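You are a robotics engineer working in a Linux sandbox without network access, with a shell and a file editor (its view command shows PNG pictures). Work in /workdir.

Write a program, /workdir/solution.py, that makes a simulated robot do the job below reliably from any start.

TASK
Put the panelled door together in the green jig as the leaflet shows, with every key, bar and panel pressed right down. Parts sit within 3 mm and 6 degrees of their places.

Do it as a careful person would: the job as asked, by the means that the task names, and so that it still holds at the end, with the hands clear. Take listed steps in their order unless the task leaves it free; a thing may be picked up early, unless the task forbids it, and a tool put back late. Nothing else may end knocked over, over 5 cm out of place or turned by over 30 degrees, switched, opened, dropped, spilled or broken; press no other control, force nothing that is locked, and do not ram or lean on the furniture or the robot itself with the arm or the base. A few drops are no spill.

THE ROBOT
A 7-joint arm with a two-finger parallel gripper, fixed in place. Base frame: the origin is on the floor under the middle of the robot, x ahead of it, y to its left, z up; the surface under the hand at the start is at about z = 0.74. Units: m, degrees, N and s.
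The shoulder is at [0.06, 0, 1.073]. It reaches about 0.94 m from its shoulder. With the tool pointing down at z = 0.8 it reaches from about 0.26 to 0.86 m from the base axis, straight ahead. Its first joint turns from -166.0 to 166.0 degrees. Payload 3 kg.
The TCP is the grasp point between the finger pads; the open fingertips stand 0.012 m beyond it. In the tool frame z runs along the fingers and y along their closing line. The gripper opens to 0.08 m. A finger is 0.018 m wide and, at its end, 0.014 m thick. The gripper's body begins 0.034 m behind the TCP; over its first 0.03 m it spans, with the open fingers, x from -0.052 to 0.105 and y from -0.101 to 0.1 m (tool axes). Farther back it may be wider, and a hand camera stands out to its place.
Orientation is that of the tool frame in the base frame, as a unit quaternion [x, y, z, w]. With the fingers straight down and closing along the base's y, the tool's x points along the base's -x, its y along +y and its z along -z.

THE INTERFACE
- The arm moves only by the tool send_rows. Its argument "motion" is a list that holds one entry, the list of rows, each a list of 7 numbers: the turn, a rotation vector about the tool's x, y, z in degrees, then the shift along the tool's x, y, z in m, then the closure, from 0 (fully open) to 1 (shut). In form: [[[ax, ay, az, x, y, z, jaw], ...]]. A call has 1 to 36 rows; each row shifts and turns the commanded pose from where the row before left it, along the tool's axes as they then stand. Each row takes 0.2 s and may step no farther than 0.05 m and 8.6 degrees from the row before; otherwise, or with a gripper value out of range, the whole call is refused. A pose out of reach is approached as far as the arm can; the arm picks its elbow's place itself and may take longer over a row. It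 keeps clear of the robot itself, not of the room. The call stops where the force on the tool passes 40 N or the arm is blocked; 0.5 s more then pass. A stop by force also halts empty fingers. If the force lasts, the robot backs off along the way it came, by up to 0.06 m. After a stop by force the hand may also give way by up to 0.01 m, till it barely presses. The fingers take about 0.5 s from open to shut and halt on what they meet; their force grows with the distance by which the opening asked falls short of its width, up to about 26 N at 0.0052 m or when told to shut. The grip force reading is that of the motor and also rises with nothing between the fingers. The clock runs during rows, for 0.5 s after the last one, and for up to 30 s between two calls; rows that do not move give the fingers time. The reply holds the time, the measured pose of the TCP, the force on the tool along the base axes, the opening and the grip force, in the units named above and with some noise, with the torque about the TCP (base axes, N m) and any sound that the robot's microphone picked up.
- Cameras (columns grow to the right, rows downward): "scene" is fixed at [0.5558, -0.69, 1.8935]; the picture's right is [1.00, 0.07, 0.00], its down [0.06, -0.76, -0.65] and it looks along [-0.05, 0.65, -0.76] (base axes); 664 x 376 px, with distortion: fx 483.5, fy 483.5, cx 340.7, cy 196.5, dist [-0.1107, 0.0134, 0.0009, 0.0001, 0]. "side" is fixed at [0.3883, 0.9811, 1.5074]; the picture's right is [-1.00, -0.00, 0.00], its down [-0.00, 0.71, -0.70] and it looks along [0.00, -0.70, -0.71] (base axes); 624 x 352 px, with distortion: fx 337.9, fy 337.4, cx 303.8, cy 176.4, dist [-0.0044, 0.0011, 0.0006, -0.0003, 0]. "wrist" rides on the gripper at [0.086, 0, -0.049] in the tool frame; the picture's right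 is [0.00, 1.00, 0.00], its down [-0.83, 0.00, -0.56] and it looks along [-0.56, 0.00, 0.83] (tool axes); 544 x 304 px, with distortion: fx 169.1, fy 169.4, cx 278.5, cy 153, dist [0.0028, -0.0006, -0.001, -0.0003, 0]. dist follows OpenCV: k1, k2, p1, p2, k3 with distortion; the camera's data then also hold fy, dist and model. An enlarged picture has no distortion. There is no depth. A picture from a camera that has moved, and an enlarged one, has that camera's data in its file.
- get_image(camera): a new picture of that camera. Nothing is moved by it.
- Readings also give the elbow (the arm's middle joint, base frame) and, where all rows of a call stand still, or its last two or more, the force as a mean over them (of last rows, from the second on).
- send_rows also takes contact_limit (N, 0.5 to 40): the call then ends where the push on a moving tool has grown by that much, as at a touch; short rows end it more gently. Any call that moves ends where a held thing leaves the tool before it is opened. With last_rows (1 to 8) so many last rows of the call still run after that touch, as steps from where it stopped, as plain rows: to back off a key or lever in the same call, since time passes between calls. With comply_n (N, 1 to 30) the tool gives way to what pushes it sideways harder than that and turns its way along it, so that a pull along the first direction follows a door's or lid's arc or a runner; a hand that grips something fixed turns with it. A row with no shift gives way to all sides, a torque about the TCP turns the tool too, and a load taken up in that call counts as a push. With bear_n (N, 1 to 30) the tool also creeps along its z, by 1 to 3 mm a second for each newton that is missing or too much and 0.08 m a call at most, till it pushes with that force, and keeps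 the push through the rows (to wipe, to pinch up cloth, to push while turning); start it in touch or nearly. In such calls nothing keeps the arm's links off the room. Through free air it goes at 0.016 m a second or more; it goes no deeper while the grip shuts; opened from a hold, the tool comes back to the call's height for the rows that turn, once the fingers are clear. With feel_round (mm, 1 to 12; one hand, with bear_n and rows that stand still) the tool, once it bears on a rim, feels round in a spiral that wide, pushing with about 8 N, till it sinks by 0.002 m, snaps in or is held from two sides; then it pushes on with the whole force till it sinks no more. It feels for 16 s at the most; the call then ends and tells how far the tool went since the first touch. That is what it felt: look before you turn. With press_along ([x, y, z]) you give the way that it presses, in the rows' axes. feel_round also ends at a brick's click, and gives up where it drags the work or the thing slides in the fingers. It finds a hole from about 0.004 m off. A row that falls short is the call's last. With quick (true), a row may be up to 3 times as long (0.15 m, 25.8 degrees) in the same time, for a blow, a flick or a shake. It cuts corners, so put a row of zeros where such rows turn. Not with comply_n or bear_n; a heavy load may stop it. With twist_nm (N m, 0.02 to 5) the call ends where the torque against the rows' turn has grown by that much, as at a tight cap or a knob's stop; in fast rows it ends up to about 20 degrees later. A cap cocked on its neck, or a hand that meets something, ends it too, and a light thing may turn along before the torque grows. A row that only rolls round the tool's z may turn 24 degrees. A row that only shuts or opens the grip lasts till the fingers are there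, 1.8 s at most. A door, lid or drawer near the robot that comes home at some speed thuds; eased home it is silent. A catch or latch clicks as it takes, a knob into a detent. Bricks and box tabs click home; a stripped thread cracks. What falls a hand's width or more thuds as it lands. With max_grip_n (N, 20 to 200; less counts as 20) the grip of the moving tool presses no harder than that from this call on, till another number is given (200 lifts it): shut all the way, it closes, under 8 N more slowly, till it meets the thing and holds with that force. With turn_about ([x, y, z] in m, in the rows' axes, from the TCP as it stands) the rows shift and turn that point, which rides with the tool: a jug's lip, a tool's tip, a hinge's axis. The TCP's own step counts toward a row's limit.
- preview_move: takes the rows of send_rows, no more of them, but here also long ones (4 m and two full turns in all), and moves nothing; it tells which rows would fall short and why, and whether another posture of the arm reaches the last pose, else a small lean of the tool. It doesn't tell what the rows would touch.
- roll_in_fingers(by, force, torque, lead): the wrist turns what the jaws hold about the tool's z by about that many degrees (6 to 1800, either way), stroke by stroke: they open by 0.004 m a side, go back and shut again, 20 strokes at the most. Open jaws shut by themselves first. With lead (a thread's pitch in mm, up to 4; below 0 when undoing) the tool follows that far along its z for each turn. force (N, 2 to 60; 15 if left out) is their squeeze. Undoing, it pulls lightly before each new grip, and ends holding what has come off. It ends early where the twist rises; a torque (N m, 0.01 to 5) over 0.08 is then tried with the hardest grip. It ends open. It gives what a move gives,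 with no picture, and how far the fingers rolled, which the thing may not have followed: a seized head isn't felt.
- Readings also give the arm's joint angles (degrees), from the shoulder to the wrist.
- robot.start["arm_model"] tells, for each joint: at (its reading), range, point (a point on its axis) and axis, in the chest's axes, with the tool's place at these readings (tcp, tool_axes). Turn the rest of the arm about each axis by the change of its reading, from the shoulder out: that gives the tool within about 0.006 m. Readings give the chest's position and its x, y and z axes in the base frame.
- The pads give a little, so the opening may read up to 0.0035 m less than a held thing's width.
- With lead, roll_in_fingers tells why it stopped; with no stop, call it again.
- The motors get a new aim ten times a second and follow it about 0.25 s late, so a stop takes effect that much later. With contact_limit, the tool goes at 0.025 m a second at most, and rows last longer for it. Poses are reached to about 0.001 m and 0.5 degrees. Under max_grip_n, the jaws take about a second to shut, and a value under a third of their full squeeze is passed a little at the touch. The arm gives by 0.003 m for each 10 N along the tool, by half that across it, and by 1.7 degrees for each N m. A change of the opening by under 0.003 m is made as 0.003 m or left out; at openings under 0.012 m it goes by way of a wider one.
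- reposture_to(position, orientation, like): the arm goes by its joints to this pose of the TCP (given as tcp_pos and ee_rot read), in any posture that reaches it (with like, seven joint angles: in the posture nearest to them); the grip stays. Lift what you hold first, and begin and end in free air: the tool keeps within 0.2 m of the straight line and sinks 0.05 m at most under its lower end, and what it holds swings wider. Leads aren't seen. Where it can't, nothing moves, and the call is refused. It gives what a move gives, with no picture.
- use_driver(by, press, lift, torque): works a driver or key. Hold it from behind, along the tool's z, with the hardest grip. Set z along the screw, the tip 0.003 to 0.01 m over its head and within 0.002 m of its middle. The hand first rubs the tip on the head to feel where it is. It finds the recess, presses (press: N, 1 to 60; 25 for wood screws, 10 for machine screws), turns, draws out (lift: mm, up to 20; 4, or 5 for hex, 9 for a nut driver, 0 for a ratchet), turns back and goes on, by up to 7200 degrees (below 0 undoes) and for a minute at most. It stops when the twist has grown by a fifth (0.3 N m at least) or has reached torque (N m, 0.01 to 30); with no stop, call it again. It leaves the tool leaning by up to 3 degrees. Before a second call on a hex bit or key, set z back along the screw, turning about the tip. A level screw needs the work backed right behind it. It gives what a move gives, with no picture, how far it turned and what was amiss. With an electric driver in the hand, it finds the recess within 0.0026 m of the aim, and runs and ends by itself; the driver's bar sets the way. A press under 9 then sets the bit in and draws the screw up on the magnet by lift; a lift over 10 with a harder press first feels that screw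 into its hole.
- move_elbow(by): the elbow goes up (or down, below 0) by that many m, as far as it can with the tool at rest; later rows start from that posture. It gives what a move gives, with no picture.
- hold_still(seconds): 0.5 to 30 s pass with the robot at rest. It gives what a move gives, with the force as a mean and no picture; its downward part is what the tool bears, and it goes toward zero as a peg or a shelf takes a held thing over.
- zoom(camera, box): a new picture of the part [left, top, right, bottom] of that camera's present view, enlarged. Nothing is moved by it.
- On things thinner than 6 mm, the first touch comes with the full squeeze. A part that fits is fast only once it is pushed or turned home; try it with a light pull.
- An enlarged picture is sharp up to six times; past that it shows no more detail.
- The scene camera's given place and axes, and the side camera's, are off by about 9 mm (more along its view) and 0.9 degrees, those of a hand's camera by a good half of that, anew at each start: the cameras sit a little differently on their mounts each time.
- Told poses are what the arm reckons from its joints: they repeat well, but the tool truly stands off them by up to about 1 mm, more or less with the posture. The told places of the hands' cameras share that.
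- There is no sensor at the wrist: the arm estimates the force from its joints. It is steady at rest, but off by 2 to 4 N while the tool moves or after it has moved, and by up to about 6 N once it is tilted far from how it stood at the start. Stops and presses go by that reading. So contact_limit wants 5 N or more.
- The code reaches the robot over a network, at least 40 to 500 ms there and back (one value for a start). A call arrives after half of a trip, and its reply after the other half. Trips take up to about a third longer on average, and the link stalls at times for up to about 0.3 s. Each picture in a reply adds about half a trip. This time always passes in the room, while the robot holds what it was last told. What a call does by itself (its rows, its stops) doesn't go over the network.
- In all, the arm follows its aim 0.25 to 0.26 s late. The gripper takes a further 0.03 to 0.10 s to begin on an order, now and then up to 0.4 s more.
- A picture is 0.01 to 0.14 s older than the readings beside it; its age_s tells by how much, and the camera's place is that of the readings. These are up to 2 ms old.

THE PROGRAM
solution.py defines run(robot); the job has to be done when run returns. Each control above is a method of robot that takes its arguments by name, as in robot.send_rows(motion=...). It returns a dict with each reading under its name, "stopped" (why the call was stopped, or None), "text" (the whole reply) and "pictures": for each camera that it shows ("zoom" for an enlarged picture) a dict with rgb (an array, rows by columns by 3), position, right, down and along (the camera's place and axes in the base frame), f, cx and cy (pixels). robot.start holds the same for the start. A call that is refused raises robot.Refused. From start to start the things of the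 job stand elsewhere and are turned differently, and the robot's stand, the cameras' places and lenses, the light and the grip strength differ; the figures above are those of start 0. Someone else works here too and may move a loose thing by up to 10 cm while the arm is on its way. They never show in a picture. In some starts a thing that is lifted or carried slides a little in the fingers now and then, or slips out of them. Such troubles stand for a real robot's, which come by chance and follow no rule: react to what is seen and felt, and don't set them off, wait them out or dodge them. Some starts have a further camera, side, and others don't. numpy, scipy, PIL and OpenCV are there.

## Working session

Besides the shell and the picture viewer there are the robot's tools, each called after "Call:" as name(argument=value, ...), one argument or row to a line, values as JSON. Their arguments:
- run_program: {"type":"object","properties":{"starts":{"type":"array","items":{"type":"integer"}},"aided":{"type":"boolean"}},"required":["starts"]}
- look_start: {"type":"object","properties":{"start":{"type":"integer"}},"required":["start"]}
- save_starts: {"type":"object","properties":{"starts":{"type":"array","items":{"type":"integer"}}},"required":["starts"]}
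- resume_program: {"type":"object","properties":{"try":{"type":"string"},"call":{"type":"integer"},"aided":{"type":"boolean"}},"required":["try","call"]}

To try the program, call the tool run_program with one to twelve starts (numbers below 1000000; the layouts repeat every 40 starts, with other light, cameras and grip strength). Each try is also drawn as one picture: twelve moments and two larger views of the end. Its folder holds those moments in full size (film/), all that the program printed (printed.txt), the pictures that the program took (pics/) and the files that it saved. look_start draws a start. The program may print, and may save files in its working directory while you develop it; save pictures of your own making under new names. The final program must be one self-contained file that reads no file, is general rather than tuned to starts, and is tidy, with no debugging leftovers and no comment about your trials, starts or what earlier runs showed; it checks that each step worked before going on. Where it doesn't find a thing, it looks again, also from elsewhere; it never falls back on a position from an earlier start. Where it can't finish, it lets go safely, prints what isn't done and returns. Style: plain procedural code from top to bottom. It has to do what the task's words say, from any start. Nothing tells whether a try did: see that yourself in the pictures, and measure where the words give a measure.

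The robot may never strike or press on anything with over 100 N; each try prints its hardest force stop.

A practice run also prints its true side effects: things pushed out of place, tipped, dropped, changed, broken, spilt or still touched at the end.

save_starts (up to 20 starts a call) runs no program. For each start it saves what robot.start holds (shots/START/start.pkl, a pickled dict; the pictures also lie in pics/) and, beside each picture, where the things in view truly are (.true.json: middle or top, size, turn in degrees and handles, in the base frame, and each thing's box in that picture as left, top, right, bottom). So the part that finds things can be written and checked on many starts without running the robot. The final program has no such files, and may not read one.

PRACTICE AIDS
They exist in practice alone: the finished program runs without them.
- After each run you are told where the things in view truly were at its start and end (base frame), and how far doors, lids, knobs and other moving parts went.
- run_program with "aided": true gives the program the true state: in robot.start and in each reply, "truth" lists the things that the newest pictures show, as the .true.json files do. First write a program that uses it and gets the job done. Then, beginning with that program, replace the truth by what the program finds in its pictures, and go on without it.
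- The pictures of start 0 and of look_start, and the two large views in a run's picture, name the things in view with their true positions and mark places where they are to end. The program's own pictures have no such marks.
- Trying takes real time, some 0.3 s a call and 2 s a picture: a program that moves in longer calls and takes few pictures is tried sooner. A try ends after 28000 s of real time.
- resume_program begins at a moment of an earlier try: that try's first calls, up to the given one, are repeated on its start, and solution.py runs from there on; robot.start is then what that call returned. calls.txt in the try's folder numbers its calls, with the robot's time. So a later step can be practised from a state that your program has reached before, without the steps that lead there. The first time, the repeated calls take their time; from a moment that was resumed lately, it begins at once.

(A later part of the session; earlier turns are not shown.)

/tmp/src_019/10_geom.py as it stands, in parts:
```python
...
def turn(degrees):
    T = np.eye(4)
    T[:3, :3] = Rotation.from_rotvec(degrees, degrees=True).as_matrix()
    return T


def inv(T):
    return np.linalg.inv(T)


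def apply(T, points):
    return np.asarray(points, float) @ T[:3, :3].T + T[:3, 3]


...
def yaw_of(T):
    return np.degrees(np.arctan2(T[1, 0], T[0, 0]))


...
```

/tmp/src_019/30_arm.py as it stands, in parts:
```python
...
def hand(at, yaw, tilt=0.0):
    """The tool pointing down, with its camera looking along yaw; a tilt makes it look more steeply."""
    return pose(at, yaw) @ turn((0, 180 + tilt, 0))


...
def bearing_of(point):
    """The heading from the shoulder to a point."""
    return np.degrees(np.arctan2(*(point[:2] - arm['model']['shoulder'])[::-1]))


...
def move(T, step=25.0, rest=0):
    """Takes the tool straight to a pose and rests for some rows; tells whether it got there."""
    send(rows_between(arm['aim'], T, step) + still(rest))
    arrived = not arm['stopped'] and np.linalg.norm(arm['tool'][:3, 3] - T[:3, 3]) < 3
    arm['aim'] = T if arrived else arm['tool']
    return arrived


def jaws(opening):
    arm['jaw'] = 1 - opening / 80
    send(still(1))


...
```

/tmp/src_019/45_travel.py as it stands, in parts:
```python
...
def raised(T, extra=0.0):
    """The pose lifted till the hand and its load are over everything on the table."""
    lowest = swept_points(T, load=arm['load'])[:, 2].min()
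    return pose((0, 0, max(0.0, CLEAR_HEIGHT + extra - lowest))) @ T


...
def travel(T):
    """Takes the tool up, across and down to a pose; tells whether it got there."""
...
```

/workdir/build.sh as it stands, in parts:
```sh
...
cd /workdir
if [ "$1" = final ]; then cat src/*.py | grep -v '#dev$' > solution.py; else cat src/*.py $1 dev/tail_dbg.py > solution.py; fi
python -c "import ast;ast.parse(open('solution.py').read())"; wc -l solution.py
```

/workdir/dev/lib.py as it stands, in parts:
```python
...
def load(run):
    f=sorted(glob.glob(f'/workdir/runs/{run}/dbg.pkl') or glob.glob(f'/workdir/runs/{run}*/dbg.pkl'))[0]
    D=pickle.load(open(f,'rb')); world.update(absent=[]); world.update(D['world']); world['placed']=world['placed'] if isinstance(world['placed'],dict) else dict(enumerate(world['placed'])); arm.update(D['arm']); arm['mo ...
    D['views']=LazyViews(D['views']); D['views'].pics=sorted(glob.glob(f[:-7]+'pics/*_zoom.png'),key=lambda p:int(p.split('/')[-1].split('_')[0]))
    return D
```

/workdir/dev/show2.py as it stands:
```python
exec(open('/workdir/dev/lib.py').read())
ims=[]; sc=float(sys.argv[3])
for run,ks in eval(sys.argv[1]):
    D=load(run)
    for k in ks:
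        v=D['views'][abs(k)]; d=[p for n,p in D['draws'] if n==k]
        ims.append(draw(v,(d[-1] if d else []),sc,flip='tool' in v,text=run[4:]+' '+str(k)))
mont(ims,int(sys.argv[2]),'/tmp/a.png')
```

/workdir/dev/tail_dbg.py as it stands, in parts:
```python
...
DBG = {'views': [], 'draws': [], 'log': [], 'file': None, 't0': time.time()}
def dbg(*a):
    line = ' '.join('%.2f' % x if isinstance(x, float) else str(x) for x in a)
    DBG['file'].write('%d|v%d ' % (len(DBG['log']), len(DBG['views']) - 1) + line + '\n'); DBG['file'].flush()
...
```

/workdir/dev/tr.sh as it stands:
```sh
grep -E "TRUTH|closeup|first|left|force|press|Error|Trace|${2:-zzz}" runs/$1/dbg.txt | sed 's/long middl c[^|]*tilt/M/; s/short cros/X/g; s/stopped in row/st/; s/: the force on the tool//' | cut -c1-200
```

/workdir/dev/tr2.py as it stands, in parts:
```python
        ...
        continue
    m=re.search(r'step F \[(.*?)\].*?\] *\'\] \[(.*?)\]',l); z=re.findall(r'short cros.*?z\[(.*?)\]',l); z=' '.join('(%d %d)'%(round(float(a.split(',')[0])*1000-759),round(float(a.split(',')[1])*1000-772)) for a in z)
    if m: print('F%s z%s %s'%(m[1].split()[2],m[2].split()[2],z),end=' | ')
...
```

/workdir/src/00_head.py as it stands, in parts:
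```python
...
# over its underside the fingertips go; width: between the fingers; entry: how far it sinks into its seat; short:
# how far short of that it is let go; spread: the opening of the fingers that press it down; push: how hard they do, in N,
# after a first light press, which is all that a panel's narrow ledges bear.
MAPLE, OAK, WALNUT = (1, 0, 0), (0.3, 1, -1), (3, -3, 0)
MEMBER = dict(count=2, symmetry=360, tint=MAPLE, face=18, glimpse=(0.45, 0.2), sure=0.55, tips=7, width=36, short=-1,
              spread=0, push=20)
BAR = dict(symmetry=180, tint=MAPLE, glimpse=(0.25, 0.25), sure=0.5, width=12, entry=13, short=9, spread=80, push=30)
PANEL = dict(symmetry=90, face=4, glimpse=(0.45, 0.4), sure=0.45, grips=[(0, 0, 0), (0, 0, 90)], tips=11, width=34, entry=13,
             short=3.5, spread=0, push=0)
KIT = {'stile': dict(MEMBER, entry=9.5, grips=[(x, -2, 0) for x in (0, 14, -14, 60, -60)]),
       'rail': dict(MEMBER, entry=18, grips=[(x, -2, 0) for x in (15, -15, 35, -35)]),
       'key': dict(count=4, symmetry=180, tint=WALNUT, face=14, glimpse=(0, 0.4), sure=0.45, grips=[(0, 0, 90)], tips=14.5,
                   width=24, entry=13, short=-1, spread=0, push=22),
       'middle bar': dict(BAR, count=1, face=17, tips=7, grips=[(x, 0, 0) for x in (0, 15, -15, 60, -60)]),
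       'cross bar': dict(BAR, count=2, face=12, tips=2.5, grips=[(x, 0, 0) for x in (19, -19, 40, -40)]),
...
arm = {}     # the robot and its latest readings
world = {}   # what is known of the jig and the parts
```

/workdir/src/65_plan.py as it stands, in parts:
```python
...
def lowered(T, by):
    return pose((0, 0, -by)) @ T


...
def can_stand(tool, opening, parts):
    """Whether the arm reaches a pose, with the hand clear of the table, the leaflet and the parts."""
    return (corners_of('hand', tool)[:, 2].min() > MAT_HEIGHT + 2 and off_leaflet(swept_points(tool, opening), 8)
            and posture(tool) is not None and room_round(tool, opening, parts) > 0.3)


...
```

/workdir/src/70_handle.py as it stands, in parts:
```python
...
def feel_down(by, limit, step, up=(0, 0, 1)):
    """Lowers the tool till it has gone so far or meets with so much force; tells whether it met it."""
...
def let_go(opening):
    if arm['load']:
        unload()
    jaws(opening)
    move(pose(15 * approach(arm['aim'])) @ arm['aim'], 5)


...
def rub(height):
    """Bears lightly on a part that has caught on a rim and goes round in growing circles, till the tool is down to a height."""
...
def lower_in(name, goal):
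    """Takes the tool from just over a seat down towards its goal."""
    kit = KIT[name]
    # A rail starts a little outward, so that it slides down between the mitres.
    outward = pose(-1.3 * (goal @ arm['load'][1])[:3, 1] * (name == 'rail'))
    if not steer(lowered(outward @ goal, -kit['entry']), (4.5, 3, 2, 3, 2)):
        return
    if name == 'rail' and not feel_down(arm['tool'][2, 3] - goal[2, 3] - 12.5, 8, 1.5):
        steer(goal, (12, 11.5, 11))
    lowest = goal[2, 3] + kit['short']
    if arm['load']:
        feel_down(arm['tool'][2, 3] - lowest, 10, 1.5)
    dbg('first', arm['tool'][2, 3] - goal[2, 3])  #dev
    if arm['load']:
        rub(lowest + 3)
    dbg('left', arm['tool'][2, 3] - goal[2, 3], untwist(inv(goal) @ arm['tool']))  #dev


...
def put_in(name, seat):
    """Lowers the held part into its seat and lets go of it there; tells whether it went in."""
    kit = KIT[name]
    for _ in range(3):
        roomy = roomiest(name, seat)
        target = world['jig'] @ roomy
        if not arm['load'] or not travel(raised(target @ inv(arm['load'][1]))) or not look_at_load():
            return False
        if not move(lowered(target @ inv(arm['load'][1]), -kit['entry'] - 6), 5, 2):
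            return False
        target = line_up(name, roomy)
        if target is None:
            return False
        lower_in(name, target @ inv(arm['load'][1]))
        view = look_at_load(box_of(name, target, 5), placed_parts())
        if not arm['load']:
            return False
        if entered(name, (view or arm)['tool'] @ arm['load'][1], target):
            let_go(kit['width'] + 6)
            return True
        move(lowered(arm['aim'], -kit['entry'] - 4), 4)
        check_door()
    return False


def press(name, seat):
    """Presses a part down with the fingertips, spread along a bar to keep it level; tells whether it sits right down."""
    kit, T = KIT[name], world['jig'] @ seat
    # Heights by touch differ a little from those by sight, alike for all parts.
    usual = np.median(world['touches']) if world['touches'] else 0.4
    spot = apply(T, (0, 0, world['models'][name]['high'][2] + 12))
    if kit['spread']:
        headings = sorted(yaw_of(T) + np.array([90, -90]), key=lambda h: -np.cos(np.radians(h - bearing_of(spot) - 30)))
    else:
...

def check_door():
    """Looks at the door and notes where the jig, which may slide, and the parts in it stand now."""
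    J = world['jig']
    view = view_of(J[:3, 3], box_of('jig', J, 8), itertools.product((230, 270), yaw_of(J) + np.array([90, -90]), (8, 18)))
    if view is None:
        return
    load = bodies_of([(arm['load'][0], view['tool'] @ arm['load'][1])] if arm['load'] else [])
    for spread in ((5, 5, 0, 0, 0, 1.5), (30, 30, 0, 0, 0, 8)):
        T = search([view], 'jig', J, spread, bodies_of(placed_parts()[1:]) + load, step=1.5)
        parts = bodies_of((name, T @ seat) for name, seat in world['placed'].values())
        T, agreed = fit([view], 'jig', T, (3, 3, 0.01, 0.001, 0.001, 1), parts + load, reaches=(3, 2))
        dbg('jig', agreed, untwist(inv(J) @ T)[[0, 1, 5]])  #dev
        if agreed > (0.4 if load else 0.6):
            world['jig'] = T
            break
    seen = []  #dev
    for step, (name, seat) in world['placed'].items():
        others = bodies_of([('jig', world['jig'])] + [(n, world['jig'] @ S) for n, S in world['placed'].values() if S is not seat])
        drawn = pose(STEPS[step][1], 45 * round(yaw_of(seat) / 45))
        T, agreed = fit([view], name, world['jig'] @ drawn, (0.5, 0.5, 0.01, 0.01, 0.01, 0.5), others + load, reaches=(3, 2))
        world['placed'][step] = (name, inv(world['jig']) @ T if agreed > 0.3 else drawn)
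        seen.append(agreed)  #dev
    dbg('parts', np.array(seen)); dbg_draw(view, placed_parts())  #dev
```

```bash
cd /workdir && for r in 022 024; do echo "## $r"; tail -30 runs/${r}_start1/solution.py >/dev/null; grep "TRUTH" runs/${r}_start1/dbg.txt | sed -e 's/short cros/X/g; s/long middl/M/g; s/TRUTH//; s/torque: //' | python -c "
import sys,re
for l in sys.stdin:
    l=re.sub(r' c\[[^\]]*\]','',l.strip()); l=re.sub(r'\[\'\[.*?\]\'\]','',l); l=re.sub(r'0\.7(\d\d?)',r'\1',l); l=re.sub(r' +',' ',l); print(l[:130])" | head -48; done
```

```text
## 022
40|v6 placed [ -4.53 45.84 120.41] | X tilt 2 z[59, 78] | M tilt 0 z[54, 72]
46|v6 after drag (-37, 0) (0, 0) F30 [-37.18 -0.15 10.82] | X tilt 2 z[59, 78] | M tilt 0 z[54, 72]
53|v6 after drag (-37, 55) (0, 0) F30 [-36.83 54.96 9.43] | X tilt 2 z[59, 78] | M tilt 0 z[54, 72]
60|v6 after drag (-37, -55) (0, 0) F30 [-36.94 -55.35 10.01] | X tilt 2 z[59, 78] | M tilt 0 z[54, 72]
67|v6 after drag (-70, 0) (2, 0) F10 [-68.28 0.06 17.03] | X tilt 2 z[59, 78] | M tilt 0 z[54, 72]
74|v6 after drag (-70, 0) (-2, 0) F10 [-71.88 -0.16 17.74] | X tilt 2 z[59, 78] | M tilt 0 z[54, 72]
81|v6 after drag (-70, 0) (0, 2) F10 [-69.79 1.55 18.13] | X tilt 2 z[59, 78] | M tilt 0 z[54, 72]
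87|v6 after drag (-70, 0) (0, -2) F10 [-69.77 -2.05 17.93] | X tilt 2 z[59, 78] | M tilt 0 z[54, 72]
94|v6 after drag (0, 88) (2, 0) F10 [ 1.97 87.8 17.62] | X tilt 2 z[59, 78] | M tilt 0 z[54, 72]
101|v6 after drag (0, 88) (-2, 0) F10 [-2.13 88.07 16.62] | X tilt 2 z[59, 78] | M tilt 0 z[54, 72]
108|v6 after drag (0, 88) (0, 2) F10 [ 0.26 89.69 17.02] | X tilt 2 z[59, 78] | M tilt 0 z[54, 72]
115|v6 after drag (0, 88) (0, -2) F10 [-0.02 85.69 17.22] | X tilt 2 z[59, 78] | M tilt 0 z[54, 72]
122|v6 after drag (0, -88) (2, 0) F10 [ 1.87 -88.1 18.89] | X tilt 2 z[59, 78] | M tilt 0 z[54, 72]
128|v6 after drag (0, -88) (-2, 0) F10 [ -1.83 -88.23 18.39] | X tilt 2 z[59, 78] | M tilt 0 z[54, 72]
134|v6 after drag (0, -88) (0, 2) F10 [ -0.04 -86.12 17.49] | X tilt 2 z[59, 78] | M tilt 0 z[54, 72]
141|v6 after drag (0, -88) (0, -2) F10 [ 0.18 -90.01 17.39] | X tilt 2 z[59, 78] | M tilt 0 z[54, 72]
146|v6 gripped [-37.37 -19.34 -9.08] | X tilt 2 z[59, 78] | M tilt 0 z[54, 72]
147|v6 pull [-37.17 -19.44 -8.28] | X tilt 2 z[6, 78] | M tilt 0 z[54, 72]
148|v6 pull [-37.07 -19.24 -7.48] | X tilt 2 z[6, 79] | M tilt 0 z[54, 72]
149|v6 pull [-37.27 -19.34 -6.68] | X tilt 2 z[61, 8] | M tilt 0 z[54, 72]
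150|v6 pull [-37.27 -19.44 -6.18] | X tilt 2 z[62, 8] | M tilt 0 z[54, 72]
151|v6 pull [-37.27 -19.34 -4.88] | X tilt 2 z[63, 82] | M tilt 0 z[54, 72]
152|v6 pull [-37.27 -19.44 -3.78] | X tilt 2 z[64, 83] | M tilt 0 z[54, 72]
153|v6 pull [-37.17 -19.44 -2.88] | X tilt 2 z[65, 84] | M tilt 0 z[54, 72]
154|v6 pull [-37.17 -19.44 -1.68] | X tilt 2 z[66, 85] | M tilt 0 z[54, 72]
155|v6 pull [-37.17 -19.44 -1.18] | X tilt 2 z[67, 85] | M tilt 0 z[54, 72]
156|v6 pull [-37.27 -19.55 0.62] | X tilt 2 z[68, 87] | M tilt 0 z[54, 72]
157|v6 pull [-37.07 -19.24 -1.88] | X tilt 2 z[66, 85] | M tilt 0 z[54, 72]
158|v6 pull [-37.17 -19.04 -4.58] | X tilt 2 z[63, 82] | M tilt 0 z[54, 72]
159|v6 pull [-37.07 -19.14 -6.18] | X tilt 2 z[61, 8] | M tilt 0 z[54, 72]
160|v6 pull [-37.07 -19.14 -6.28] | X tilt 2 z[61, 8] | M tilt 0 z[54, 72]
162|v6 end [-36.86 -19.35 20.82] | X tilt 2 z[61, 8] | M tilt 0 z[54, 72]
## 024
23|v4 step F [-1.8 -0.8 1.3] [-37.23 -18.69 3.62] | X tilt 0 z[72, 86] | M tilt 0 z[54, 72]
24|v4 step F [-1.7 -1.1 1. ] [-37.23 -18.49 2.72] | X tilt 0 z[71, 85] | M tilt 0 z[54, 72]
25|v4 step F [-1.4 -1.8 3.6] [-37.13 -18.39 2.42] | X tilt 0 z[71, 84] | M tilt 0 z[54, 72]
26|v4 step F [-2.5 -0.9 6.9] [-37.03 -18.39 2.32] | X tilt 0 z[71, 84] | M tilt 0 z[54, 72]
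27|v4 step F [-3.2 -0.4 8.9] [-36.93 -18.39 1.92] | X tilt 0 z[71, 84] | M tilt 0 z[54, 72]
28|v4 step F [-3.1 -0.4 8.6] [-36.93 -18.39 1.92] | X tilt 1 z[71, 84] | M tilt 0 z[54, 72]
29|v4 step F [-3.7 -0.4 9.3] [-36.83 -18.09 1.12] | X tilt 1 z[69, 84] | M tilt 0 z[54, 72]
30|v4 step F [-3.9 -0.2 11.8] [-36.73 -17.98 1.02] | X tilt 1 z[69, 84] | M tilt 0 z[54, 72]
31|v4 step F [-3.2 -1.3 13. ] [-36.83 -17.89 0.62] | X tilt 1 z[69, 84] | M tilt 0 z[54, 72]
32|v4 step F [-3. -1.5 13.2] [-36.73 -18.18 -0.08] | X tilt 1 z[68, 83] | M tilt 0 z[54, 72]
33|v4 step F [-3.3 -1.7 13.5] [-36.83 -18.09 -1.28] | X tilt 2 z[66, 83] | M tilt 0 z[54, 72]
34|v4 step F [-3. -1.9 13.8] [-36.93 -18.09 -2.98] | X tilt 2 z[64, 83] | M tilt 0 z[54, 72]
35|v4 step F [-4.3 -0.7 13.7] [-36.94 -18.09 -3.78] | X tilt 3 z[63, 83] | M tilt 0 z[54, 72]
36|v4 step F [-2.7 -1.8 14.2] [-36.94 -18.09 -4.18] | X tilt 3 z[62, 83] | M tilt 0 z[54, 72]
37|v4 step F [-4.3 -0.5 13.2] [-36.84 -17.98 -5.98] | X tilt 4 z[6, 83] | M tilt 0 z[54, 72]
38|v4 step F [-2.8 -1.7 13.9] [-36.94 -17.99 -6.28] | X tilt 4 z[59, 83] | M tilt 0 z[54, 72]
39|v4 step F [-3.7 -1.3 16.3] [-36.84 -18.08 -6.68] | X tilt 4 z[59, 83] | M tilt 0 z[54, 72]
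40|v4 step F [-4.5 -1.2 19.6] [-36.84 -18.08 -6.68] | X tilt 4 z[59, 83] | M tilt 0 z[54, 72]
41|v4 step F [-4.9 -0.3 22.3] [-36.74 -18.08 -6.78] | X tilt 4 z[59, 83] | M tilt 0 z[54, 72]
42|v4 step F [-5.7 -0.2 24.6] [-36.74 -17.98 -6.98] | X tilt 4 z[59, 83] | M tilt 0 z[54, 72]
43|v4 step F [-5.2 -0.3 22.4] [-36.64 -17.98 -6.98] | X tilt 4 z[59, 83] | M tilt 0 z[54, 72]
44|v4 step F [-4.2 -0.6 19.4] [-36.64 -17.98 -7.08] | X tilt 4 z[59, 83] | M tilt 0 z[54, 72]
45|v4 step F [-3.5 -0.8 17.2] [-36.64 -17.98 -7.08] | X tilt 4 z[59, 83] | M tilt 0 z[54, 72]
46|v4 step F [-2.5 -1.3 14.3] [-36.74 -17.88 -7.08] | X tilt 4 z[59, 83] | M tilt 0 z[54, 72]
47|v4 step F [-2. -1.4 11.4] [-36.74 -17.88 -7.08] | X tilt 4 z[59, 83] | M tilt 0 z[54, 72]
48|v4 step F [-1.3 -1.6 8.6] [-36.74 -17.98 -7.08] | X tilt 4 z[59, 83] | M tilt 0 z[54, 72]
49|v4 step F [ 0.1 -2.3 6.3] [-36.84 -17.98 -7.08] | X tilt 4 z[59, 83] | M tilt 0 z[54, 72]
50|v4 step F [ 0.6 -2.4 4.4] [-37.14 -18.19 -7.08] | X tilt 4 z[59, 83] | M tilt 0 z[54, 72]
51|v4 step F [-1.4 -1.5 0.8] [-37.14 -18.29 -7.08] | X tilt 4 z[59, 83] | M tilt 0 z[54, 72]
52|v4 step F [-0.7 -1.4 -0.5] [-37.14 -18.19 -6.18] | X tilt 4 z[6, 83] | M tilt 0 z[54, 72]
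53|v4 step F [-0.4 -1.3 -0.3] [-37.04 -18.09 -4.88] | X tilt 4 z[61, 84] | M tilt 0 z[54, 72]
54|v4 step F [-0.5 -0.9 -0.6] [-37.03 -18.29 -4.18] | X tilt 4 z[62, 85] | M tilt 0 z[54, 72]
55|v4 step F [-0.5 -1.4 -0.5] [-37.23 -18.09 -2.98] | X tilt 4 z[63, 86] | M tilt 0 z[54, 72]
56|v4 step F [-0.7 -1.1 -0.4] [-37.04 -17.79 -1.98] | X tilt 4 z[64, 87] | M tilt 0 z[54, 72]
57|v4 step F [-0.7 -1. -0.9] [-37.14 -17.89 -1.18] | X tilt 4 z[65, 88] | M tilt 0 z[54, 72]
58|v4 step F [-1.1 -1.1 -0.5] [-37.13 -18.09 -0.38] | X tilt 4 z[66, 89] | M tilt 0 z[54, 72]
59|v4 step F [-1.1 -0.8 -0.5] [-37.13 -18.09 -0.88] | X tilt 4 z[65, 88] | M tilt 0 z[54, 72]
60|v4 step F [-1.2 -0.6 0. ] [-37.03 -18.09 -1.88] | X tilt 4 z[64, 87] | M tilt 0 z[54, 72]
61|v4 step F [-0.4 -0.7 0.3] [-37.24 -17.99 -3.08] | X tilt 4 z[63, 86] | M tilt 0 z[54, 72]
62|v4 step F [-0.3 -0.7 0. ] [-37.13 -18.19 -3.88] | X tilt 4 z[62, 85] | M tilt 0 z[54, 72]
63|v4 step F [-0.8 -0.8 -0.3] [-37.24 -18.09 -4.78] | X tilt 4 z[61, 84] | M tilt 0 z[54, 72]
64|v4 step F [-0.6 -1. -0.4] [-37.04 -18.09 -5.48] | X tilt 4 z[6, 83] | M tilt 0 z[54, 72]
65|v4 step F [-0.7 -1.3 0.4] [-37.24 -18.19 -6.28] | X tilt 4 z[6, 83] | M tilt 0 z[54, 72]
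66|v4 step F [-1.2 -1.3 2.6] [-37.24 -18.09 -6.78] | X tilt 4 z[59, 83] | M tilt 0 z[54, 72]
67|v4 step F [-1.2 -1.6 4.6] [-37.24 -18.09 -6.78] | X tilt 4 z[59, 83] | M tilt 0 z[54, 72]
68|v4 step F [-2.2 -1. 6.4] [-37.14 -18.09 -6.78] | X tilt 4 z[59, 83] | M tilt 0 z[54, 72]
69|v4 step F [-3. -0.4 9.3] [-37.04 -17.99 -6.88] | X tilt 4 z[59, 83] | M tilt 0 z[54, 72]
70|v4 step F [-3.7 -0.4 12.1] [-36.94 -17.89 -6.88] | X tilt 4 z[59, 83] | M tilt 0 z[54, 72]Exception ignored on flushing sys.stdout:
BrokenPipeError: [Errno 32] Broken pipe
```

```bash
cd /workdir && cat > dev/bars.py <<'E'
exec(open('/workdir/dev/lib.py').read())
def bars(run, first=0, last=9999, watch=('M','XA','XB')):
    D=load(run); J=world['jig']; old=None
    for n,(k,a,o) in enumerate(D['log']):
        if isinstance(o,str) or not o.get('truth'): continue
        t=o['truth']; t=t['things'] if isinstance(t,dict) else t
        st={}
        for x in t:
            c=apply(inv(J),np.array(x['centre'])*1000)
            if 'bar' in x['name'] and abs(c[0])<48 and abs(c[1])<10 and c[2]<27:
                key='M' if abs(c[0])<15 else 'XA' if c[0]<0 else 'XB'
                st[key]=(round(x['foot_top_z'][0]*1000-(754 if key=='M' else 759)),round(x['foot_top_z'][1]*1000-772),x['tilt'])
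        cur=tuple(st.get(w) for w in watch)
        if cur!=old and first<=n+1<=last and 'tcp_pos' in o:
            p=apply(inv(J),np.array(o['tcp_pos'])*1000)
            print(n+1,k[:4],' '.join('%s%d,%d/%d'%(w,*st[w]) for w in st),'| tips %.0f %.0f %.1f'%(p[0],p[1],p[2]-12),'open %.0f'%(o['opening']*1000),'Fz %.0f'%o['contact_force'][2],{x[:4]:y for x,y in a.items() if x in('contact_limit','bear_n')} or '', 'S' if o['stopped'] else '')
        old=cur
if __name__=='__main__':
    bars(sys.argv[1],*map(int,sys.argv[2:4]))
E
export OMP_NUM_THREADS=1; python dev/bars.py 029_start39 370; echo; python dev/bars.py 029_start23 380
```

```text
376 send XA11,11/0 M0,0/0 | tips -37 -1 30.8 open 80 Fz 1 {'cont': 7} S
377 send XA0,0/0 M0,0/0 | tips -37 -0 19.4 open 80 Fz 4 {'cont': 30} S
378 send XA0,10/4 M0,0/0 | tips -36 -1 45.4 open 80 Fz -1  
399 send XA0,10/4 XB11,12/0 M0,0/0 | tips 37 -19 20.0 open 11 Fz 7 {'cont': 10} 
400 send XA0,10/4 XB0,0/0 M0,0/0 | tips 38 -19 8.3 open 11 Fz 7 {'bear': 8} 
576 send XA1,9/3 XB0,0/0 M0,0/0 | tips -75 -37 34.1 open 40 Fz -1  
701 send XA1,9/4 XB0,0/0 M0,0/0 | tips -1 -0 24.6 open 80 Fz 2 {'cont': 7} S
702 send XA1,7/6 XB0,0/0 M0,0/0 | tips -1 1 21.9 open 80 Fz 4 {'cont': 30} S
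703 send XA1,9/6 XB0,0/0 M0,0/0 | tips 0 -2 44.0 open 80 Fz 0  
706 send XA1,7/6 XB0,0/0 M0,0/0 | tips 0 -1 22.5 open 80 Fz 4 {'cont': 7} 
709 send XA1,9/6 XB0,0/0 M0,0/0 | tips -0 -0 45.0 open 80 Fz -1  
712 send XA4,5/5 XB0,0/0 M0,0/1 | tips -37 -0 24.1 open 80 Fz 2 {'cont': 7} S
713 send XA3,5/5 XB0,0/0 M0,0/0 | tips -37 -0 24.1 open 80 Fz 6 {'cont': 30} S
718 send XA0,0/0 XB0,0/0 M0,0/0 | tips -36 -1 19.2 open 80 Fz 3 {'cont': 30} S

416 send M17,18/0 | tips -1 -0 24.6 open 12 Fz 2  
417 send M16,17/0 | tips 0 -0 23.2 open 12 Fz 2  
418 send M14,16/0 | tips -1 0 22.2 open 12 Fz 0  
419 send M15,17/0 | tips -1 0 23.2 open 12 Fz -1  
420 send M14,16/0 | tips -0 -1 22.0 open 12 Fz 0  
421 send M10,11/0 | tips -1 -1 17.3 open 12 Fz 4 {'cont': 10} 
428 send M5,6/0 | tips -0 -0 25.0 open 80 Fz 0 {'cont': 7} S
429 send M0,0/0 | tips 0 0 17.9 open 79 Fz 28 {'cont': 30} 
450 send XA16,16/0 M0,0/0 | tips -37 -19 23.8 open 12 Fz 2  
451 send XA15,15/0 M0,0/0 | tips -37 -20 22.8 open 12 Fz 1  
452 send XA16,16/0 M0,0/0 | tips -37 -19 23.7 open 12 Fz 1  
453 send XA15,15/0 M0,0/0 | tips -38 -19 22.6 open 12 Fz 2  
454 send XA11,12/0 M0,0/0 | tips -37 -19 19.3 open 12 Fz 7 {'cont': 10} 
461 send XA11,11/0 M0,0/0 | tips -37 -0 29.2 open 80 Fz 3 {'cont': 7} S
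462 send XA0,0/0 M0,0/0 | tips -38 0 17.8 open 80 Fz 25 {'cont': 30} 
463 send XA0,1/0 M0,0/0 | tips -38 -1 43.7 open 80 Fz -2  
483 send XA0,1/0 XB16,16/0 M0,0/0 | tips 37 -20 23.4 open 12 Fz 0  
484 send XA0,1/0 XB15,15/0 M0,0/0 | tips 36 -19 22.5 open 12 Fz 0  
485 send XA0,1/0 XB16,16/0 M0,0/0 | tips 37 -19 23.3 open 12 Fz 0  
486 send XA0,1/0 XB12,12/0 M0,0/0 | tips 37 -19 19.1 open 12 Fz 8 {'cont': 10} 
493 send XA0,1/0 XB11,11/0 M0,0/0 | tips 37 0 29.0 open 80 Fz -0 {'cont': 7} S
494 send XA0,2/1 XB0,0/0 M0,0/0 | tips 37 1 18.1 open 80 Fz 25 {'cont': 30} 
495 send XA0,2/1 XB0,3/1 M0,0/0 | tips 36 -0 44.1 open 80 Fz -2  
523 send XA3,6/2 XB2,10/3 M0,0/0 | tips 0 37 30.8 open 40 Fz -2  
528 send XA0,2/2 XB1,4/1 M0,0/0 | tips -0 36 24.9 open 0 Fz 3 {'cont': 6} S
573 send XA0,1/1 XB1,4/1 M0,0/0 | tips 0 -37 19.8 open 33 Fz 1 {'cont': 10} 
575 send XA0,1/1 XB0,4/2 M0,0/0 | tips 0 -37 19.9 open 40 Fz 2  
576 send XA1,1/1 XB0,5/2 M0,0/0 | tips -0 -38 34.6 open 40 Fz -3  
704 send XA0,1/1 XB1,4/1 M0,0/0 | tips 74 38 31.2 open 33 Fz 0  
707 send XA0,0/1 XB1,2/1 M0,0/0 | tips 74 36 19.8 open 33 Fz 3 {'cont': 10} 
709 send XA0,2/1 XB1,2/0 M0,0/0 | tips 74 36 20.0 open 40 Fz 3  
824 send XA0,1/1 XB0,0/1 M0,0/0 | tips 0 0 18.5 open 80 Fz 1 {'cont': 6} S
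825 send XA0,0/1 XB0,0/1 M0,0/0 | tips 1 1 18.1 open 80 Fz 27 {'cont': 30} 
826 send XA0,2/1 XB0,3/1 M0,0/0 | tips -0 0 43.4 open 80 Fz -0  
830 send XA0,0/0 XB0,3/1 M0,0/0 | tips -37 1 18.1 open 80 Fz 2 {'cont': 6} S
836 send XA0,0/0 XB0,0/1 M0,0/0 | tips 37 1 18.5 open 80 Fz 2 {'cont': 6} S
837 send XA0,0/0 XB0,0/0 M0,0/0 | tips 37 1 18.0 open 80 Fz 27 {'cont': 30} 
```

```bash
cd /workdir && cat > dev/allz.py <<'E'
exec(open('/workdir/dev/lib.py').read())
def allz(run, calls):
    D=load(run); J=world['jig']
    for n in calls:
        k,a,o=D['log'][n-1]
        t=o['truth']; t=t['things'] if isinstance(t,dict) else t
        s=''
        for x in t:
            c=apply(inv(J),np.array(x['centre'])*1000)
            if np.abs(c[:2]).max()<135: s+=' %s(%.0f %.0f z%.0f-%.0f t%d y%.0f)'%(x['name'].split()[-1][0],c[0],c[1],x['foot_top_z'][0]*1000-754,x['foot_top_z'][1]*1000-754,x['tilt'],(x['yaw']-yaw_of(J)+22)%45-22)
        print(n,s)
if __name__=='__main__': allz(sys.argv[1],map(int,sys.argv[2:]))
E
export OMP_NUM_THREADS=1; python dev/allz.py 029_start39 376 377 378 713 718 719; python dev/allz.py 029_start5 380 381; python dev/allz.py 029_start10 387 388 418 443; python dev/show2.py "[('029_start39',[-84]),('029_start5',[-88]),('029_start10',[-86]),('029_start7',[-99])]" 2 1.5
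```

```text
376  s(1 -84 z0-18 t0 y0) r(-120 -1 z0-18 t0 y0) b(-36 1 z16-29 t0 y0) s(0 84 z0-18 t0 y0) r(122 1 z0-18 t0 y0) b(1 0 z0-18 t0 y0) k(123 86 z5-30 t0 y0) k(-122 84 z5-30 t0 y-1) k(123 -83 z5-30 t0 y0)
377  s(1 -84 z0-21 t4 y0) r(-120 -1 z0-18 t0 y0) b(-36 1 z5-18 t0 y0) s(0 84 z0-18 t0 y0) r(122 1 z0-18 t0 y0) b(1 0 z0-18 t0 y0) k(123 86 z5-30 t0 y0) k(-122 84 z5-30 t0 y0) k(123 -83 z5-33 t6 y0)
378  s(1 -84 z0-18 t0 y0) r(-120 -1 z0-18 t0 y0) b(-36 -1 z5-28 t4 y0) s(0 84 z0-18 t0 y0) r(122 1 z0-18 t0 y0) b(1 0 z0-18 t0 y0) k(123 86 z5-30 t0 y0) k(-122 84 z5-30 t0 y0) k(123 -85 z5-30 t0 y0)
713  s(2 -83 z0-18 t0 y0) r(-119 0 z0-18 t0 y0) b(-35 1 z8-23 t5 y0) s(1 85 z0-18 t0 y0) r(122 1 z0-18 t0 y0) b(38 2 z5-18 t0 y0) b(1 1 z0-18 t0 y0) p(75 -35 z5-25 t0 y0) p(-73 37 z5-25 t0 y0) p(1 37 z5-25 t0 y0) p(1 -36 z5-25 t0 y0) p(-73 -36 z5-25 t0 y0) p(75 38 z5-25 t0 y0) k(123 86 z5-30 t0 y0) k(-121 86 z5-30 t0 y-1) k(124 -83 z5-30 t0 y0)
718  s(2 -83 z0-18 t0 y0) r(-119 0 z0-18 t0 y0) b(-35 1 z5-18 t0 y0) s(1 85 z0-18 t0 y0) r(122 1 z0-18 t0 y0) b(38 2 z5-18 t0 y0) b(1 1 z0-18 t0 y0) p(75 -35 z5-25 t0 y0) p(-73 37 z5-25 t0 y0) p(1 38 z5-25 t0 y0) p(1 -36 z5-25 t0 y0) p(-73 -36 z5-25 t0 y0) p(75 38 z5-25 t0 y0) k(123 86 z5-30 t0 y0) k(-121 86 z5-30 t0 y-1) k(124 -84 z5-30 t0 y-1)
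719  s(2 -83 z0-18 t0 y0) r(-120 1 z0-18 t0 y0) b(-35 1 z5-18 t0 y0) s(1 85 z0-18 t0 y0) r(122 1 z0-18 t0 y0) b(38 2 z5-18 t0 y0) b(1 1 z0-18 t0 y0) p(75 -35 z5-25 t0 y0) p(-73 37 z5-25 t0 y0) p(1 38 z5-25 t0 y0) p(1 -36 z5-25 t0 y0) p(-73 -36 z5-25 t0 y0) p(75 38 z5-25 t0 y0) k(123 86 z5-30 t0 y0) k(-121 86 z5-30 t0 y-1) k(124 -84 z5-30 t0 y-1)
380  s(1 -83 z0-21 t4 y-0) r(123 0 z0-18 t0 y-0) b(-35 2 z5-18 t0 y-0) s(2 85 z0-18 t0 y-0) r(-119 2 z0-18 t0 y-0) b(1 1 z0-18 t0 y-0) k(123 -84 z5-33 t6 y-0) k(-121 -83 z5-33 t6 y-0) k(124 86 z5-30 t0 y-0)
381  s(2 -84 z0-18 t0 y-0) r(123 0 z0-18 t0 y-0) b(-35 1 z5-28 t4 y-0) s(2 85 z0-18 t0 y-0) r(-119 2 z0-18 t0 y-0) b(1 1 z0-18 t0 y-0) k(123 -85 z5-30 t0 y-0) k(-120 -83 z5-30 t0 y-0) k(124 86 z5-30 t0 y-0)
387  s(1 -86 z0-18 t0 y0) r(-120 -3 z0-18 t0 y0) b(-36 -2 z5-18 t0 y0) s(0 82 z0-21 t4 y0) r(123 -2 z0-26 t12 y0) b(1 -1 z0-20 t0 y0) k(121 83 z8-37 t11 y0) k(-122 82 z5-32 t4 y0) k(-121 -87 z5-30 t0 y0)
388  s(1 -86 z0-18 t0 y0) r(-120 -3 z0-18 t0 y0) b(-36 -2 z5-28 t4 y0) s(1 83 z0-18 t0 y0) r(122 -1 z0-26 t12 y0) b(1 -1 z0-20 t0 y0) k(121 85 z7-37 t11 y0) k(-121 83 z5-30 t0 y0) k(-121 -87 z5-30 t0 y0)
418  s(1 -86 z0-18 t0 y0) r(-120 -3 z0-18 t0 y0) b(-36 -2 z6-19 t0 y0) s(0 82 z0-21 t4 y0) r(123 -2 z0-26 t12 y0) b(37 -1 z6-19 t0 y0) b(1 -1 z0-20 t1 y0) k(121 83 z8-37 t10 y1) k(-122 82 z5-32 t4 y0) k(-121 -87 z5-30 t0 y0)
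443  s(2 -86 z0-18 t0 y0) r(-120 -2 z0-18 t0 y0) b(-37 -1 z5-28 t4 y0) s(0 83 z0-18 t0 y0) r(122 -1 z0-26 t12 y0) b(38 -1 z5-28 t4 y0) b(1 -1 z0-20 t0 y0) p(1 35 z6-31 t5 y0) k(122 84 z8-37 t9 y0) k(-121 83 z5-30 t0 y0) k(-121 -87 z5-30 t0 y0)
```

View /tmp/a.png

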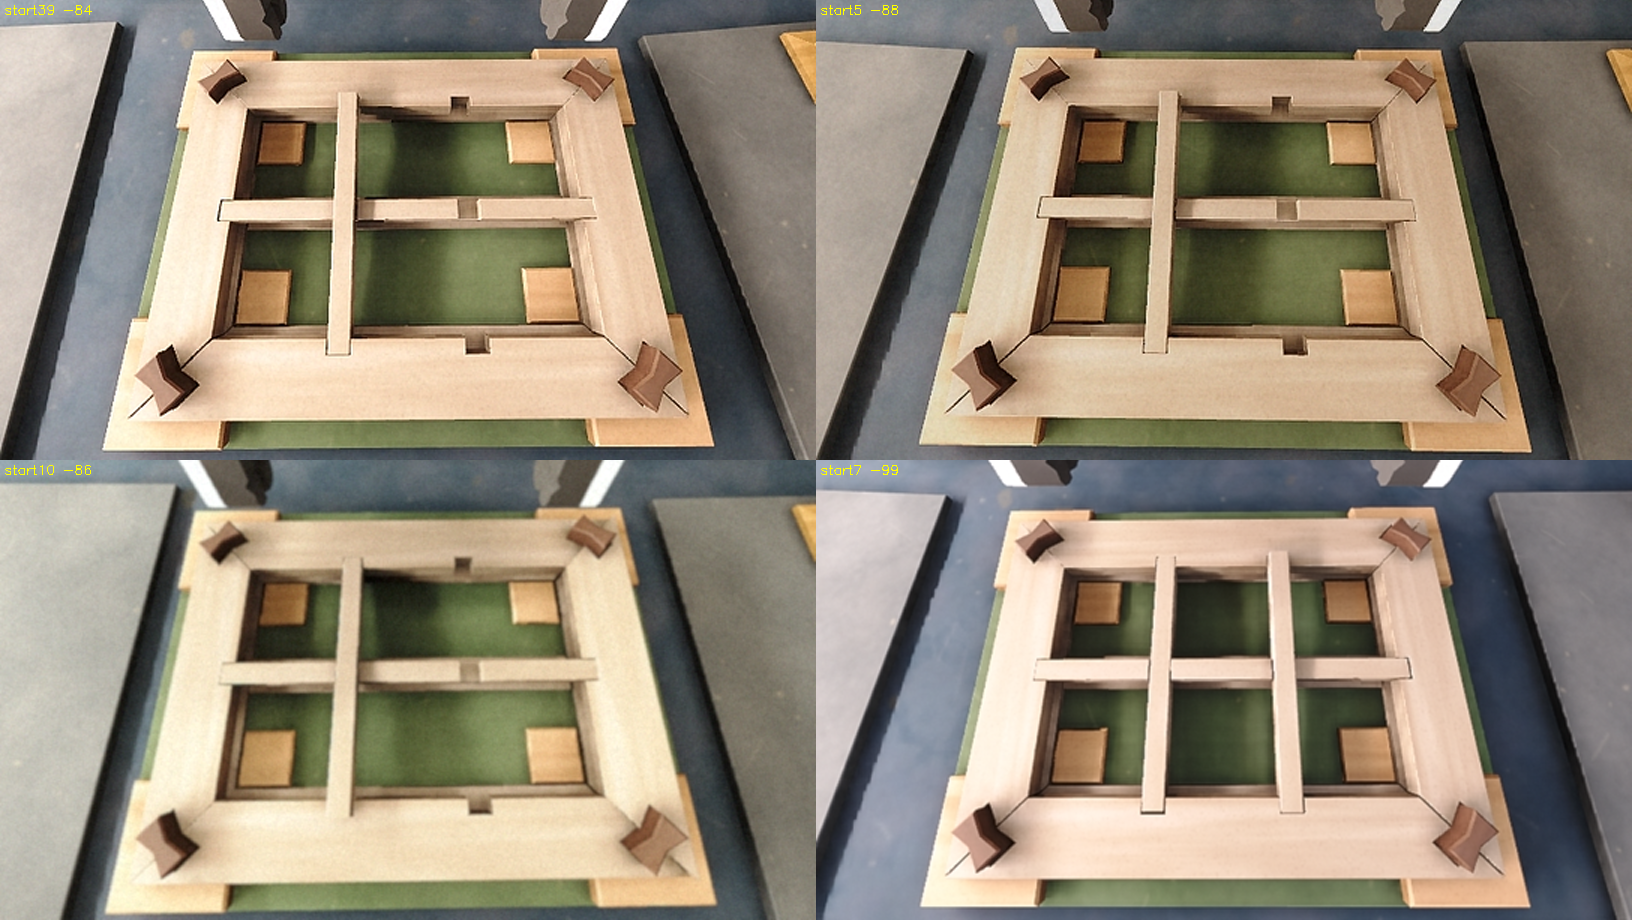

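```bash
cd /workdir && cat dev/ed.py && python - <<'E'
import sys; sys.path.insert(0,'dev')
from ed import *
f='src/70_handle.py'
s=open(f).read()
a=s.index('def press(name, seat):'); b=s.index('def check_door():')
new='''def press_at(spot, headings, spread, push):
    """Bears down on a spot with the fingertips, so far apart; tells whether they get right down to it."""
    spot = spot + (0, 0, 12)
    top = next((hand(spot, h) for h in headings if can_stand(hand(spot, h), spread, [])), None)
    if top is None or not travel(raised(top, 6)):
        return False
    jaws(spread)
    if arm['opening'] > spread + 2:
        let_go(min(arm['opening'] + 10, 80))
        return False
    if not feel_down(arm['tool'][2, 3] - spot[2] - 3.5, 7, 2):
        feel_down(9, 6, 0.7)
    # Heights by touch differ a little from those by sight, alike for all parts.
    usual = np.median(world['touches']) if world['touches'] else 0.4
    dbg('touch', arm['tool'][2, 3] - spot[2])  #dev
    rub(spot[2] + usual + 1.2)
    if push:
        feel_down(arm['tool'][2, 3] - spot[2] + 12, push, 1.5)
    proud = arm['tool'][2, 3] - spot[2]
    move(raised(top, 6), 10)
    dbg('press', proud, usual)  #dev
    down = usual - 3.5 < proud < usual + 2
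    world['touches'] += [proud] * bool(down)
    return down


def press(name, seat):
    """Presses a part down in its seat; tells whether it sits right down."""
    T, push = world['jig'] @ seat, KIT[name]['push']
    end, _, top = world['models'][name]['high']
    bearing = bearing_of(T[:3, 3])
    if 'bar' not in name:
        headings = np.r_[yaw_of(arm['aim'] @ turn((0, 180, 0))), bearing + np.array([0, 90, -90, 180])]
        return press_at(apply(T, (0, 0, top)), headings, 0, push)
    # A bar goes down level under two fingertips. A tight notch rolls the frame up round its end, so each end is
    # then flattened with one fingertip on the bar and one on the frame.
    headings = sorted(yaw_of(T) + np.array([90, -90]), key=lambda h: -np.cos(np.radians(h - bearing - 30)))
    return all([press_at(apply(T, (x, 0, top)), headings, spread, push) for x, spread in ((0, 80), (end - 15, 50), (15 - end, 50))])


'''
s=s[:a]+new+s[b:]
s=s.replace('''        rub(lowest + 3)
''','''        rub(lowest + (1.5 if 'bar' in name else 3))
''')
s=s.replace('''            let_go(kit['width'] + 6)
            return True''','''            if 'panel' in name:
                # The fingers open over the frame; within a cell they would wedge and lift it.
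                move(lowered(arm['aim'], min(arm['aim'][2, 3] - world['jig'][2, 3] - 33.5, 0)), 2)
            let_go(kit['width'] + 6)
            return True''')
open(f,'w').write(s)
f='src/00_head.py'
s=open(f).read()
s=s.replace("short=-1,\n              spread=0, push=20)","short=-1, push=20)").replace("short=9, spread=80, push=30","short=9, push=30").replace("tips=11, width=34","tips=12.5, width=34").replace("short=3.5, spread=0, push=0","short=4, push=0").replace("short=-1, spread=0, push=22","short=-1, push=22")
s=s.replace("spread: the opening of the fingers that press it down; push: how hard they do, in N,\n# after","push: how hard it is then pressed down, in N,\n# after")
open(f,'w').write(s)
f='dev/tail_dbg.py'
s=open(f).read()
s=s.replace("""                    if 'bar' in x['name'] and abs""","""                    if 'mitred' in x['name'] and np.abs(c[:2]).max() < 130 and c[2] < 27 and len(world.get('placed', [])) >= 8:
                        key = ('S' if 'stile' in x['name'] else 'R') + '-+'[int(c[:2].sum() > 0)]
                        z = (round(x['foot_top_z'][0] * 1000 - 754), round(x['foot_top_z'][1] * 1000 - 772), x['tilt'])
                        if np.abs(np.subtract(DBG.get(key, (0, 0, 0)), z)).max() > (0 if z == (0, 0, 0) else 1): DBG[key] = z; dbg('BAR', key, z, k)
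                    if 'bar' in x['name'] and abs""")
open(f,'w').write(s)
E
sed -n 19,36p src/00_head.py; grep -- "-- call" runs/029_start39/dbg.txt | sed -n 10,13p; grep -- "-- call" runs/029_start10/dbg.txt | sed -n 9,14p; cat > /tmp/stmt.txt <<'E'
E
./resume.sh 029_start39 380 'press(*world["placed"][9]); fetch_and_fit(10); fetch_and_fit(11)'
```

```text
def sub(f,a,b,n=1):
    s=open(f).read(); assert s.count(a)==n,(f,a,s.count(a)); open(f,'w').write(s.replace(a,b))
def between(f,a,b,new):
    s=open(f).read(); i=s.index(a); j=s.index(b,i) if b else len(s); open(f,'w').write(s[:i]+new+s[j:])
# symmetry: the turn after which a part looks the same; tint: weights on log red, green and blue that bring out
# its wood; face: the height of its widest face; glimpse: the least agreement of edges and contrast of colour in a
# wide view; sure: the least agreement in close views; grips: x, y and heading of the hand on it; tips: how high
# over its underside the fingertips go; width: between the fingers; entry: how far it sinks into its seat; short:
# how far short of that it is let go; push: how hard it is then pressed down, in N,
# after a first light press, which is all that a panel's narrow ledges bear.
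MAPLE, OAK, WALNUT = (1, 0, 0), (0.3, 1, -1), (3, -3, 0)
MEMBER = dict(count=2, symmetry=360, tint=MAPLE, face=18, glimpse=(0.45, 0.2), sure=0.55, tips=7, width=36, short=-1, push=20)
BAR = dict(symmetry=180, tint=MAPLE, glimpse=(0.25, 0.25), sure=0.5, width=12, entry=13, short=9, push=30)
PANEL = dict(symmetry=90, face=4, glimpse=(0.45, 0.4), sure=0.45, grips=[(0, 0, 0), (0, 0, 90)], tips=12.5, width=34, entry=13,
             short=4, push=0)
KIT = {'stile': dict(MEMBER, entry=9.5, grips=[(x, -2, 0) for x in (0, 14, -14, 60, -60)]),
       'rail': dict(MEMBER, entry=18, grips=[(x, -2, 0) for x in (15, -15, 35, -35)]),
       'key': dict(count=4, symmetry=180, tint=WALNUT, face=14, glimpse=(0, 0.4), sure=0.45, grips=[(0, 0, 90)], tips=14.5,
                   width=24, entry=13, short=-1, push=22),
       'middle bar': dict(BAR, count=1, face=17, tips=7, grips=[(x, 0, 0) for x in (0, 15, -15, 60, -60)]),
       'cross bar': dict(BAR, count=2, face=12, tips=2.5, grips=[(x, 0, 0) for x in (19, -19, 40, -40)]),
       'oak panel': dict(PANEL, count=2, tint=OAK),
314|v69 -- call 314
347|v77 -- call 347
380|v84 -- call 380
412|v91 -- call 412
288|v63 -- call 288
322|v70 -- call 322
357|v79 -- call 357
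390|v86 -- call 390
420|v93 -- call 420
451|v99 -- call 451
1507 solution.py
```

Call:
resume_program(
  try="029_start39",
  call=380,
  aided=true,
)

```text
start 39: the program ran to its end; ended at 672 s after 84 calls; force stops 0; side effects: none; picture: runs/030_start39/film.png
truly, at the start (base frame, m): long mitred stile middle [0.202, 0.575, 0.757], turned 48.0 degrees; short mitred rail middle [0.331, 0.514, 0.757], turned 48.0 degrees; short cross bar middle [0.698, 0.049, 0.754], turned 50.0 degrees; long mitred stile middle [0.252, 0.529, 0.757], turned 48.0 degrees; short mitred rail middle [0.381, 0.468, 0.757], turned 48.0 degrees; short cross bar middle [0.729, 0.023, 0.754], turned 50.0 degrees; long middle bar middle [0.677, 0.092, 0.757], turned 50.0 degrees; walnut panel middle [0.748, -0.123, 0.758], turned -40.0 degrees; walnut panel middle [0.844, -0.008, 0.758], turned -40.0 degrees; oak panel middle [0.796, -0.065, 0.758], turned -40.0 degrees; oak panel middle [0.846, 0.11, 0.758], turned -40.0 degrees; walnut panel middle [0.936, 0.074, 0.758], turned -150.0 degrees; walnut panel middle [0.686, -0.084, 0.758], turned -40.0 degrees; butterfly key middle [0.144, 0.364, 0.752], turned 56.0 degrees; butterfly key middle [0.234, 0.327, 0.76], turned 32.0 degrees; butterfly key middle [0.24, 0.399, 0.76], turned -98.0 degrees
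truly, at the end (base frame, m): long mitred stile middle [0.475, 0.206, 0.764], turned -45.0 degrees; short mitred rail middle [0.449, 0.351, 0.763], turned -135.0 degrees; short cross bar middle [0.509, 0.292, 0.77], turned 45.0 degrees; long mitred stile middle [0.594, 0.325, 0.763], turned 135.0 degrees; short mitred rail middle [0.62, 0.18, 0.763], turned 45.0 degrees; short cross bar middle [0.561, 0.24, 0.767], turned 45.0 degrees; long middle bar middle [0.535, 0.265, 0.763], turned 135.0 degrees; walnut panel middle [0.748, -0.123, 0.758], turned -40.0 degrees; walnut panel middle [0.844, -0.008, 0.758], turned -40.0 degrees; oak panel middle [0.733, 0.124, 0.758], turned -49.0 degrees; oak panel middle [0.846, 0.11, 0.758], turned -40.0 degrees; walnut panel middle [0.936, 0.074, 0.758], turned -150.0 degrees; walnut panel middle [0.686, -0.084, 0.758], turned -40.0 degrees; butterfly key middle [0.681, 0.239, 0.771], turned 89.0 degrees; butterfly key middle [0.509, 0.412, 0.771], turned 0.0 degrees; butterfly key middle [0.561, 0.12, 0.772], turned -180.0 degrees
real 508 s; cpu 4 s; MB 190 calls 84 placed 11
```

```bash
cd /workdir && grep -E "BAR|press|touch|rub|LOST|STOP|first|left" runs/030_start39/dbg.txt | cut -c1-110
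```

```text
1|v-1 BAR XA (0, 10) reposture_to
1|v-1 BAR M (0, 0) reposture_to
3|v-1 BAR S- (0, 2, 3) send_rows
3|v-1 BAR XA (0, 2) send_rows
4|v-1 BAR XA (0, 0) send_rows
4|v-1 touch 1.40
6|v-1 BAR S- (0, 0, 0) send_rows
6|v-1 BAR XA (0, 10) send_rows
6|v-1 press 1.40 1.26
9|v-1 BAR S- (0, 2, 3) send_rows
9|v-1 BAR XA (0, 3) send_rows
10|v-1 BAR XA (0, 0) send_rows
10|v-1 touch 1.20
12|v-1 BAR S- (0, 0, 0) send_rows
12|v-1 BAR XA (0, 10) send_rows
12|v-1 press 1.20 1.27
15|v-1 BAR S- (0, 1, 2) send_rows
15|v-1 BAR XA (0, 5) send_rows
16|v-1 BAR XA (0, 4) send_rows
16|v-1 touch 2.79
17|v-1 rub 1.20 [ 0.3  0.2 -0.1] over 0.23 [-1.2 -0.6  7.6] None
18|v-1 rub 1.80 [-0.1  0.2  0. ] over 0.23 [-1.  -0.6  7.3] None
19|v-1 rub 2.40 [ 0.  -0.2  0. ] over 0.23 [-1.  -0.8  7. ] None
21|v-1 BAR S- (0, 0, 0) send_rows
21|v-1 BAR XA (0, 10) send_rows
21|v-1 press 2.79 1.26
43|v4 BAR XB (12, 12) send_rows
43|v4 first 12.45
44|v4 BAR XB (10, 11) send_rows
44|v4 rub 1.20 [1.13 0.65 2.3 ] over 0.75 [-0.9 -0.5  8.6] None
45|v4 BAR XB (9, 9) send_rows
45|v4 rub 1.80 [-0.2 -0.3 -1.5] over -0.75 [-0.7 -1.3  8.2] None
45|v4 left 9.75 [-0.37 -0.26 -9.76  0.14 -0.59  0.  ]
52|v5 touch 10.41
53|v5 BAR XB (8, 9) send_rows
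53|v5 rub 1.20 [ 0.5  0.4 -0.5] over 7.44 [-3.9 -1.8  7.1] None
54|v5 BAR XB (8, 8) send_rows
54|v5 rub 1.80 [ 1.6  0.  -0.7] over 6.74 [0.4 1.5 7.4] None
55|v5 BAR XB (7, 7) send_rows
55|v5 rub 2.40 [ 0.3  0.3 -0.8] over 5.94 [0.5 1.4 6.9] None
56|v5 BAR S- (0, 2, 3) send_rows
56|v5 BAR XB (0, 0) send_rows
57|v5 press 1.21 1.27
61|v5 BAR XA (0, 9) send_rows
61|v5 touch 1.32
63|v5 BAR XA (0, 10) send_rows
63|v5 press 1.22 1.26
66|v5 BAR XB (0, 2) send_rows
67|v5 BAR XB (0, 3) send_rows
67|v5 touch 2.31
69|v5 press 2.21 1.25
84|v9 STOP reposture_to the held thing left the tool; the commanded pose is now the measured one
84|v9 LOST oak panel [199.35  48.32  42.18]
```

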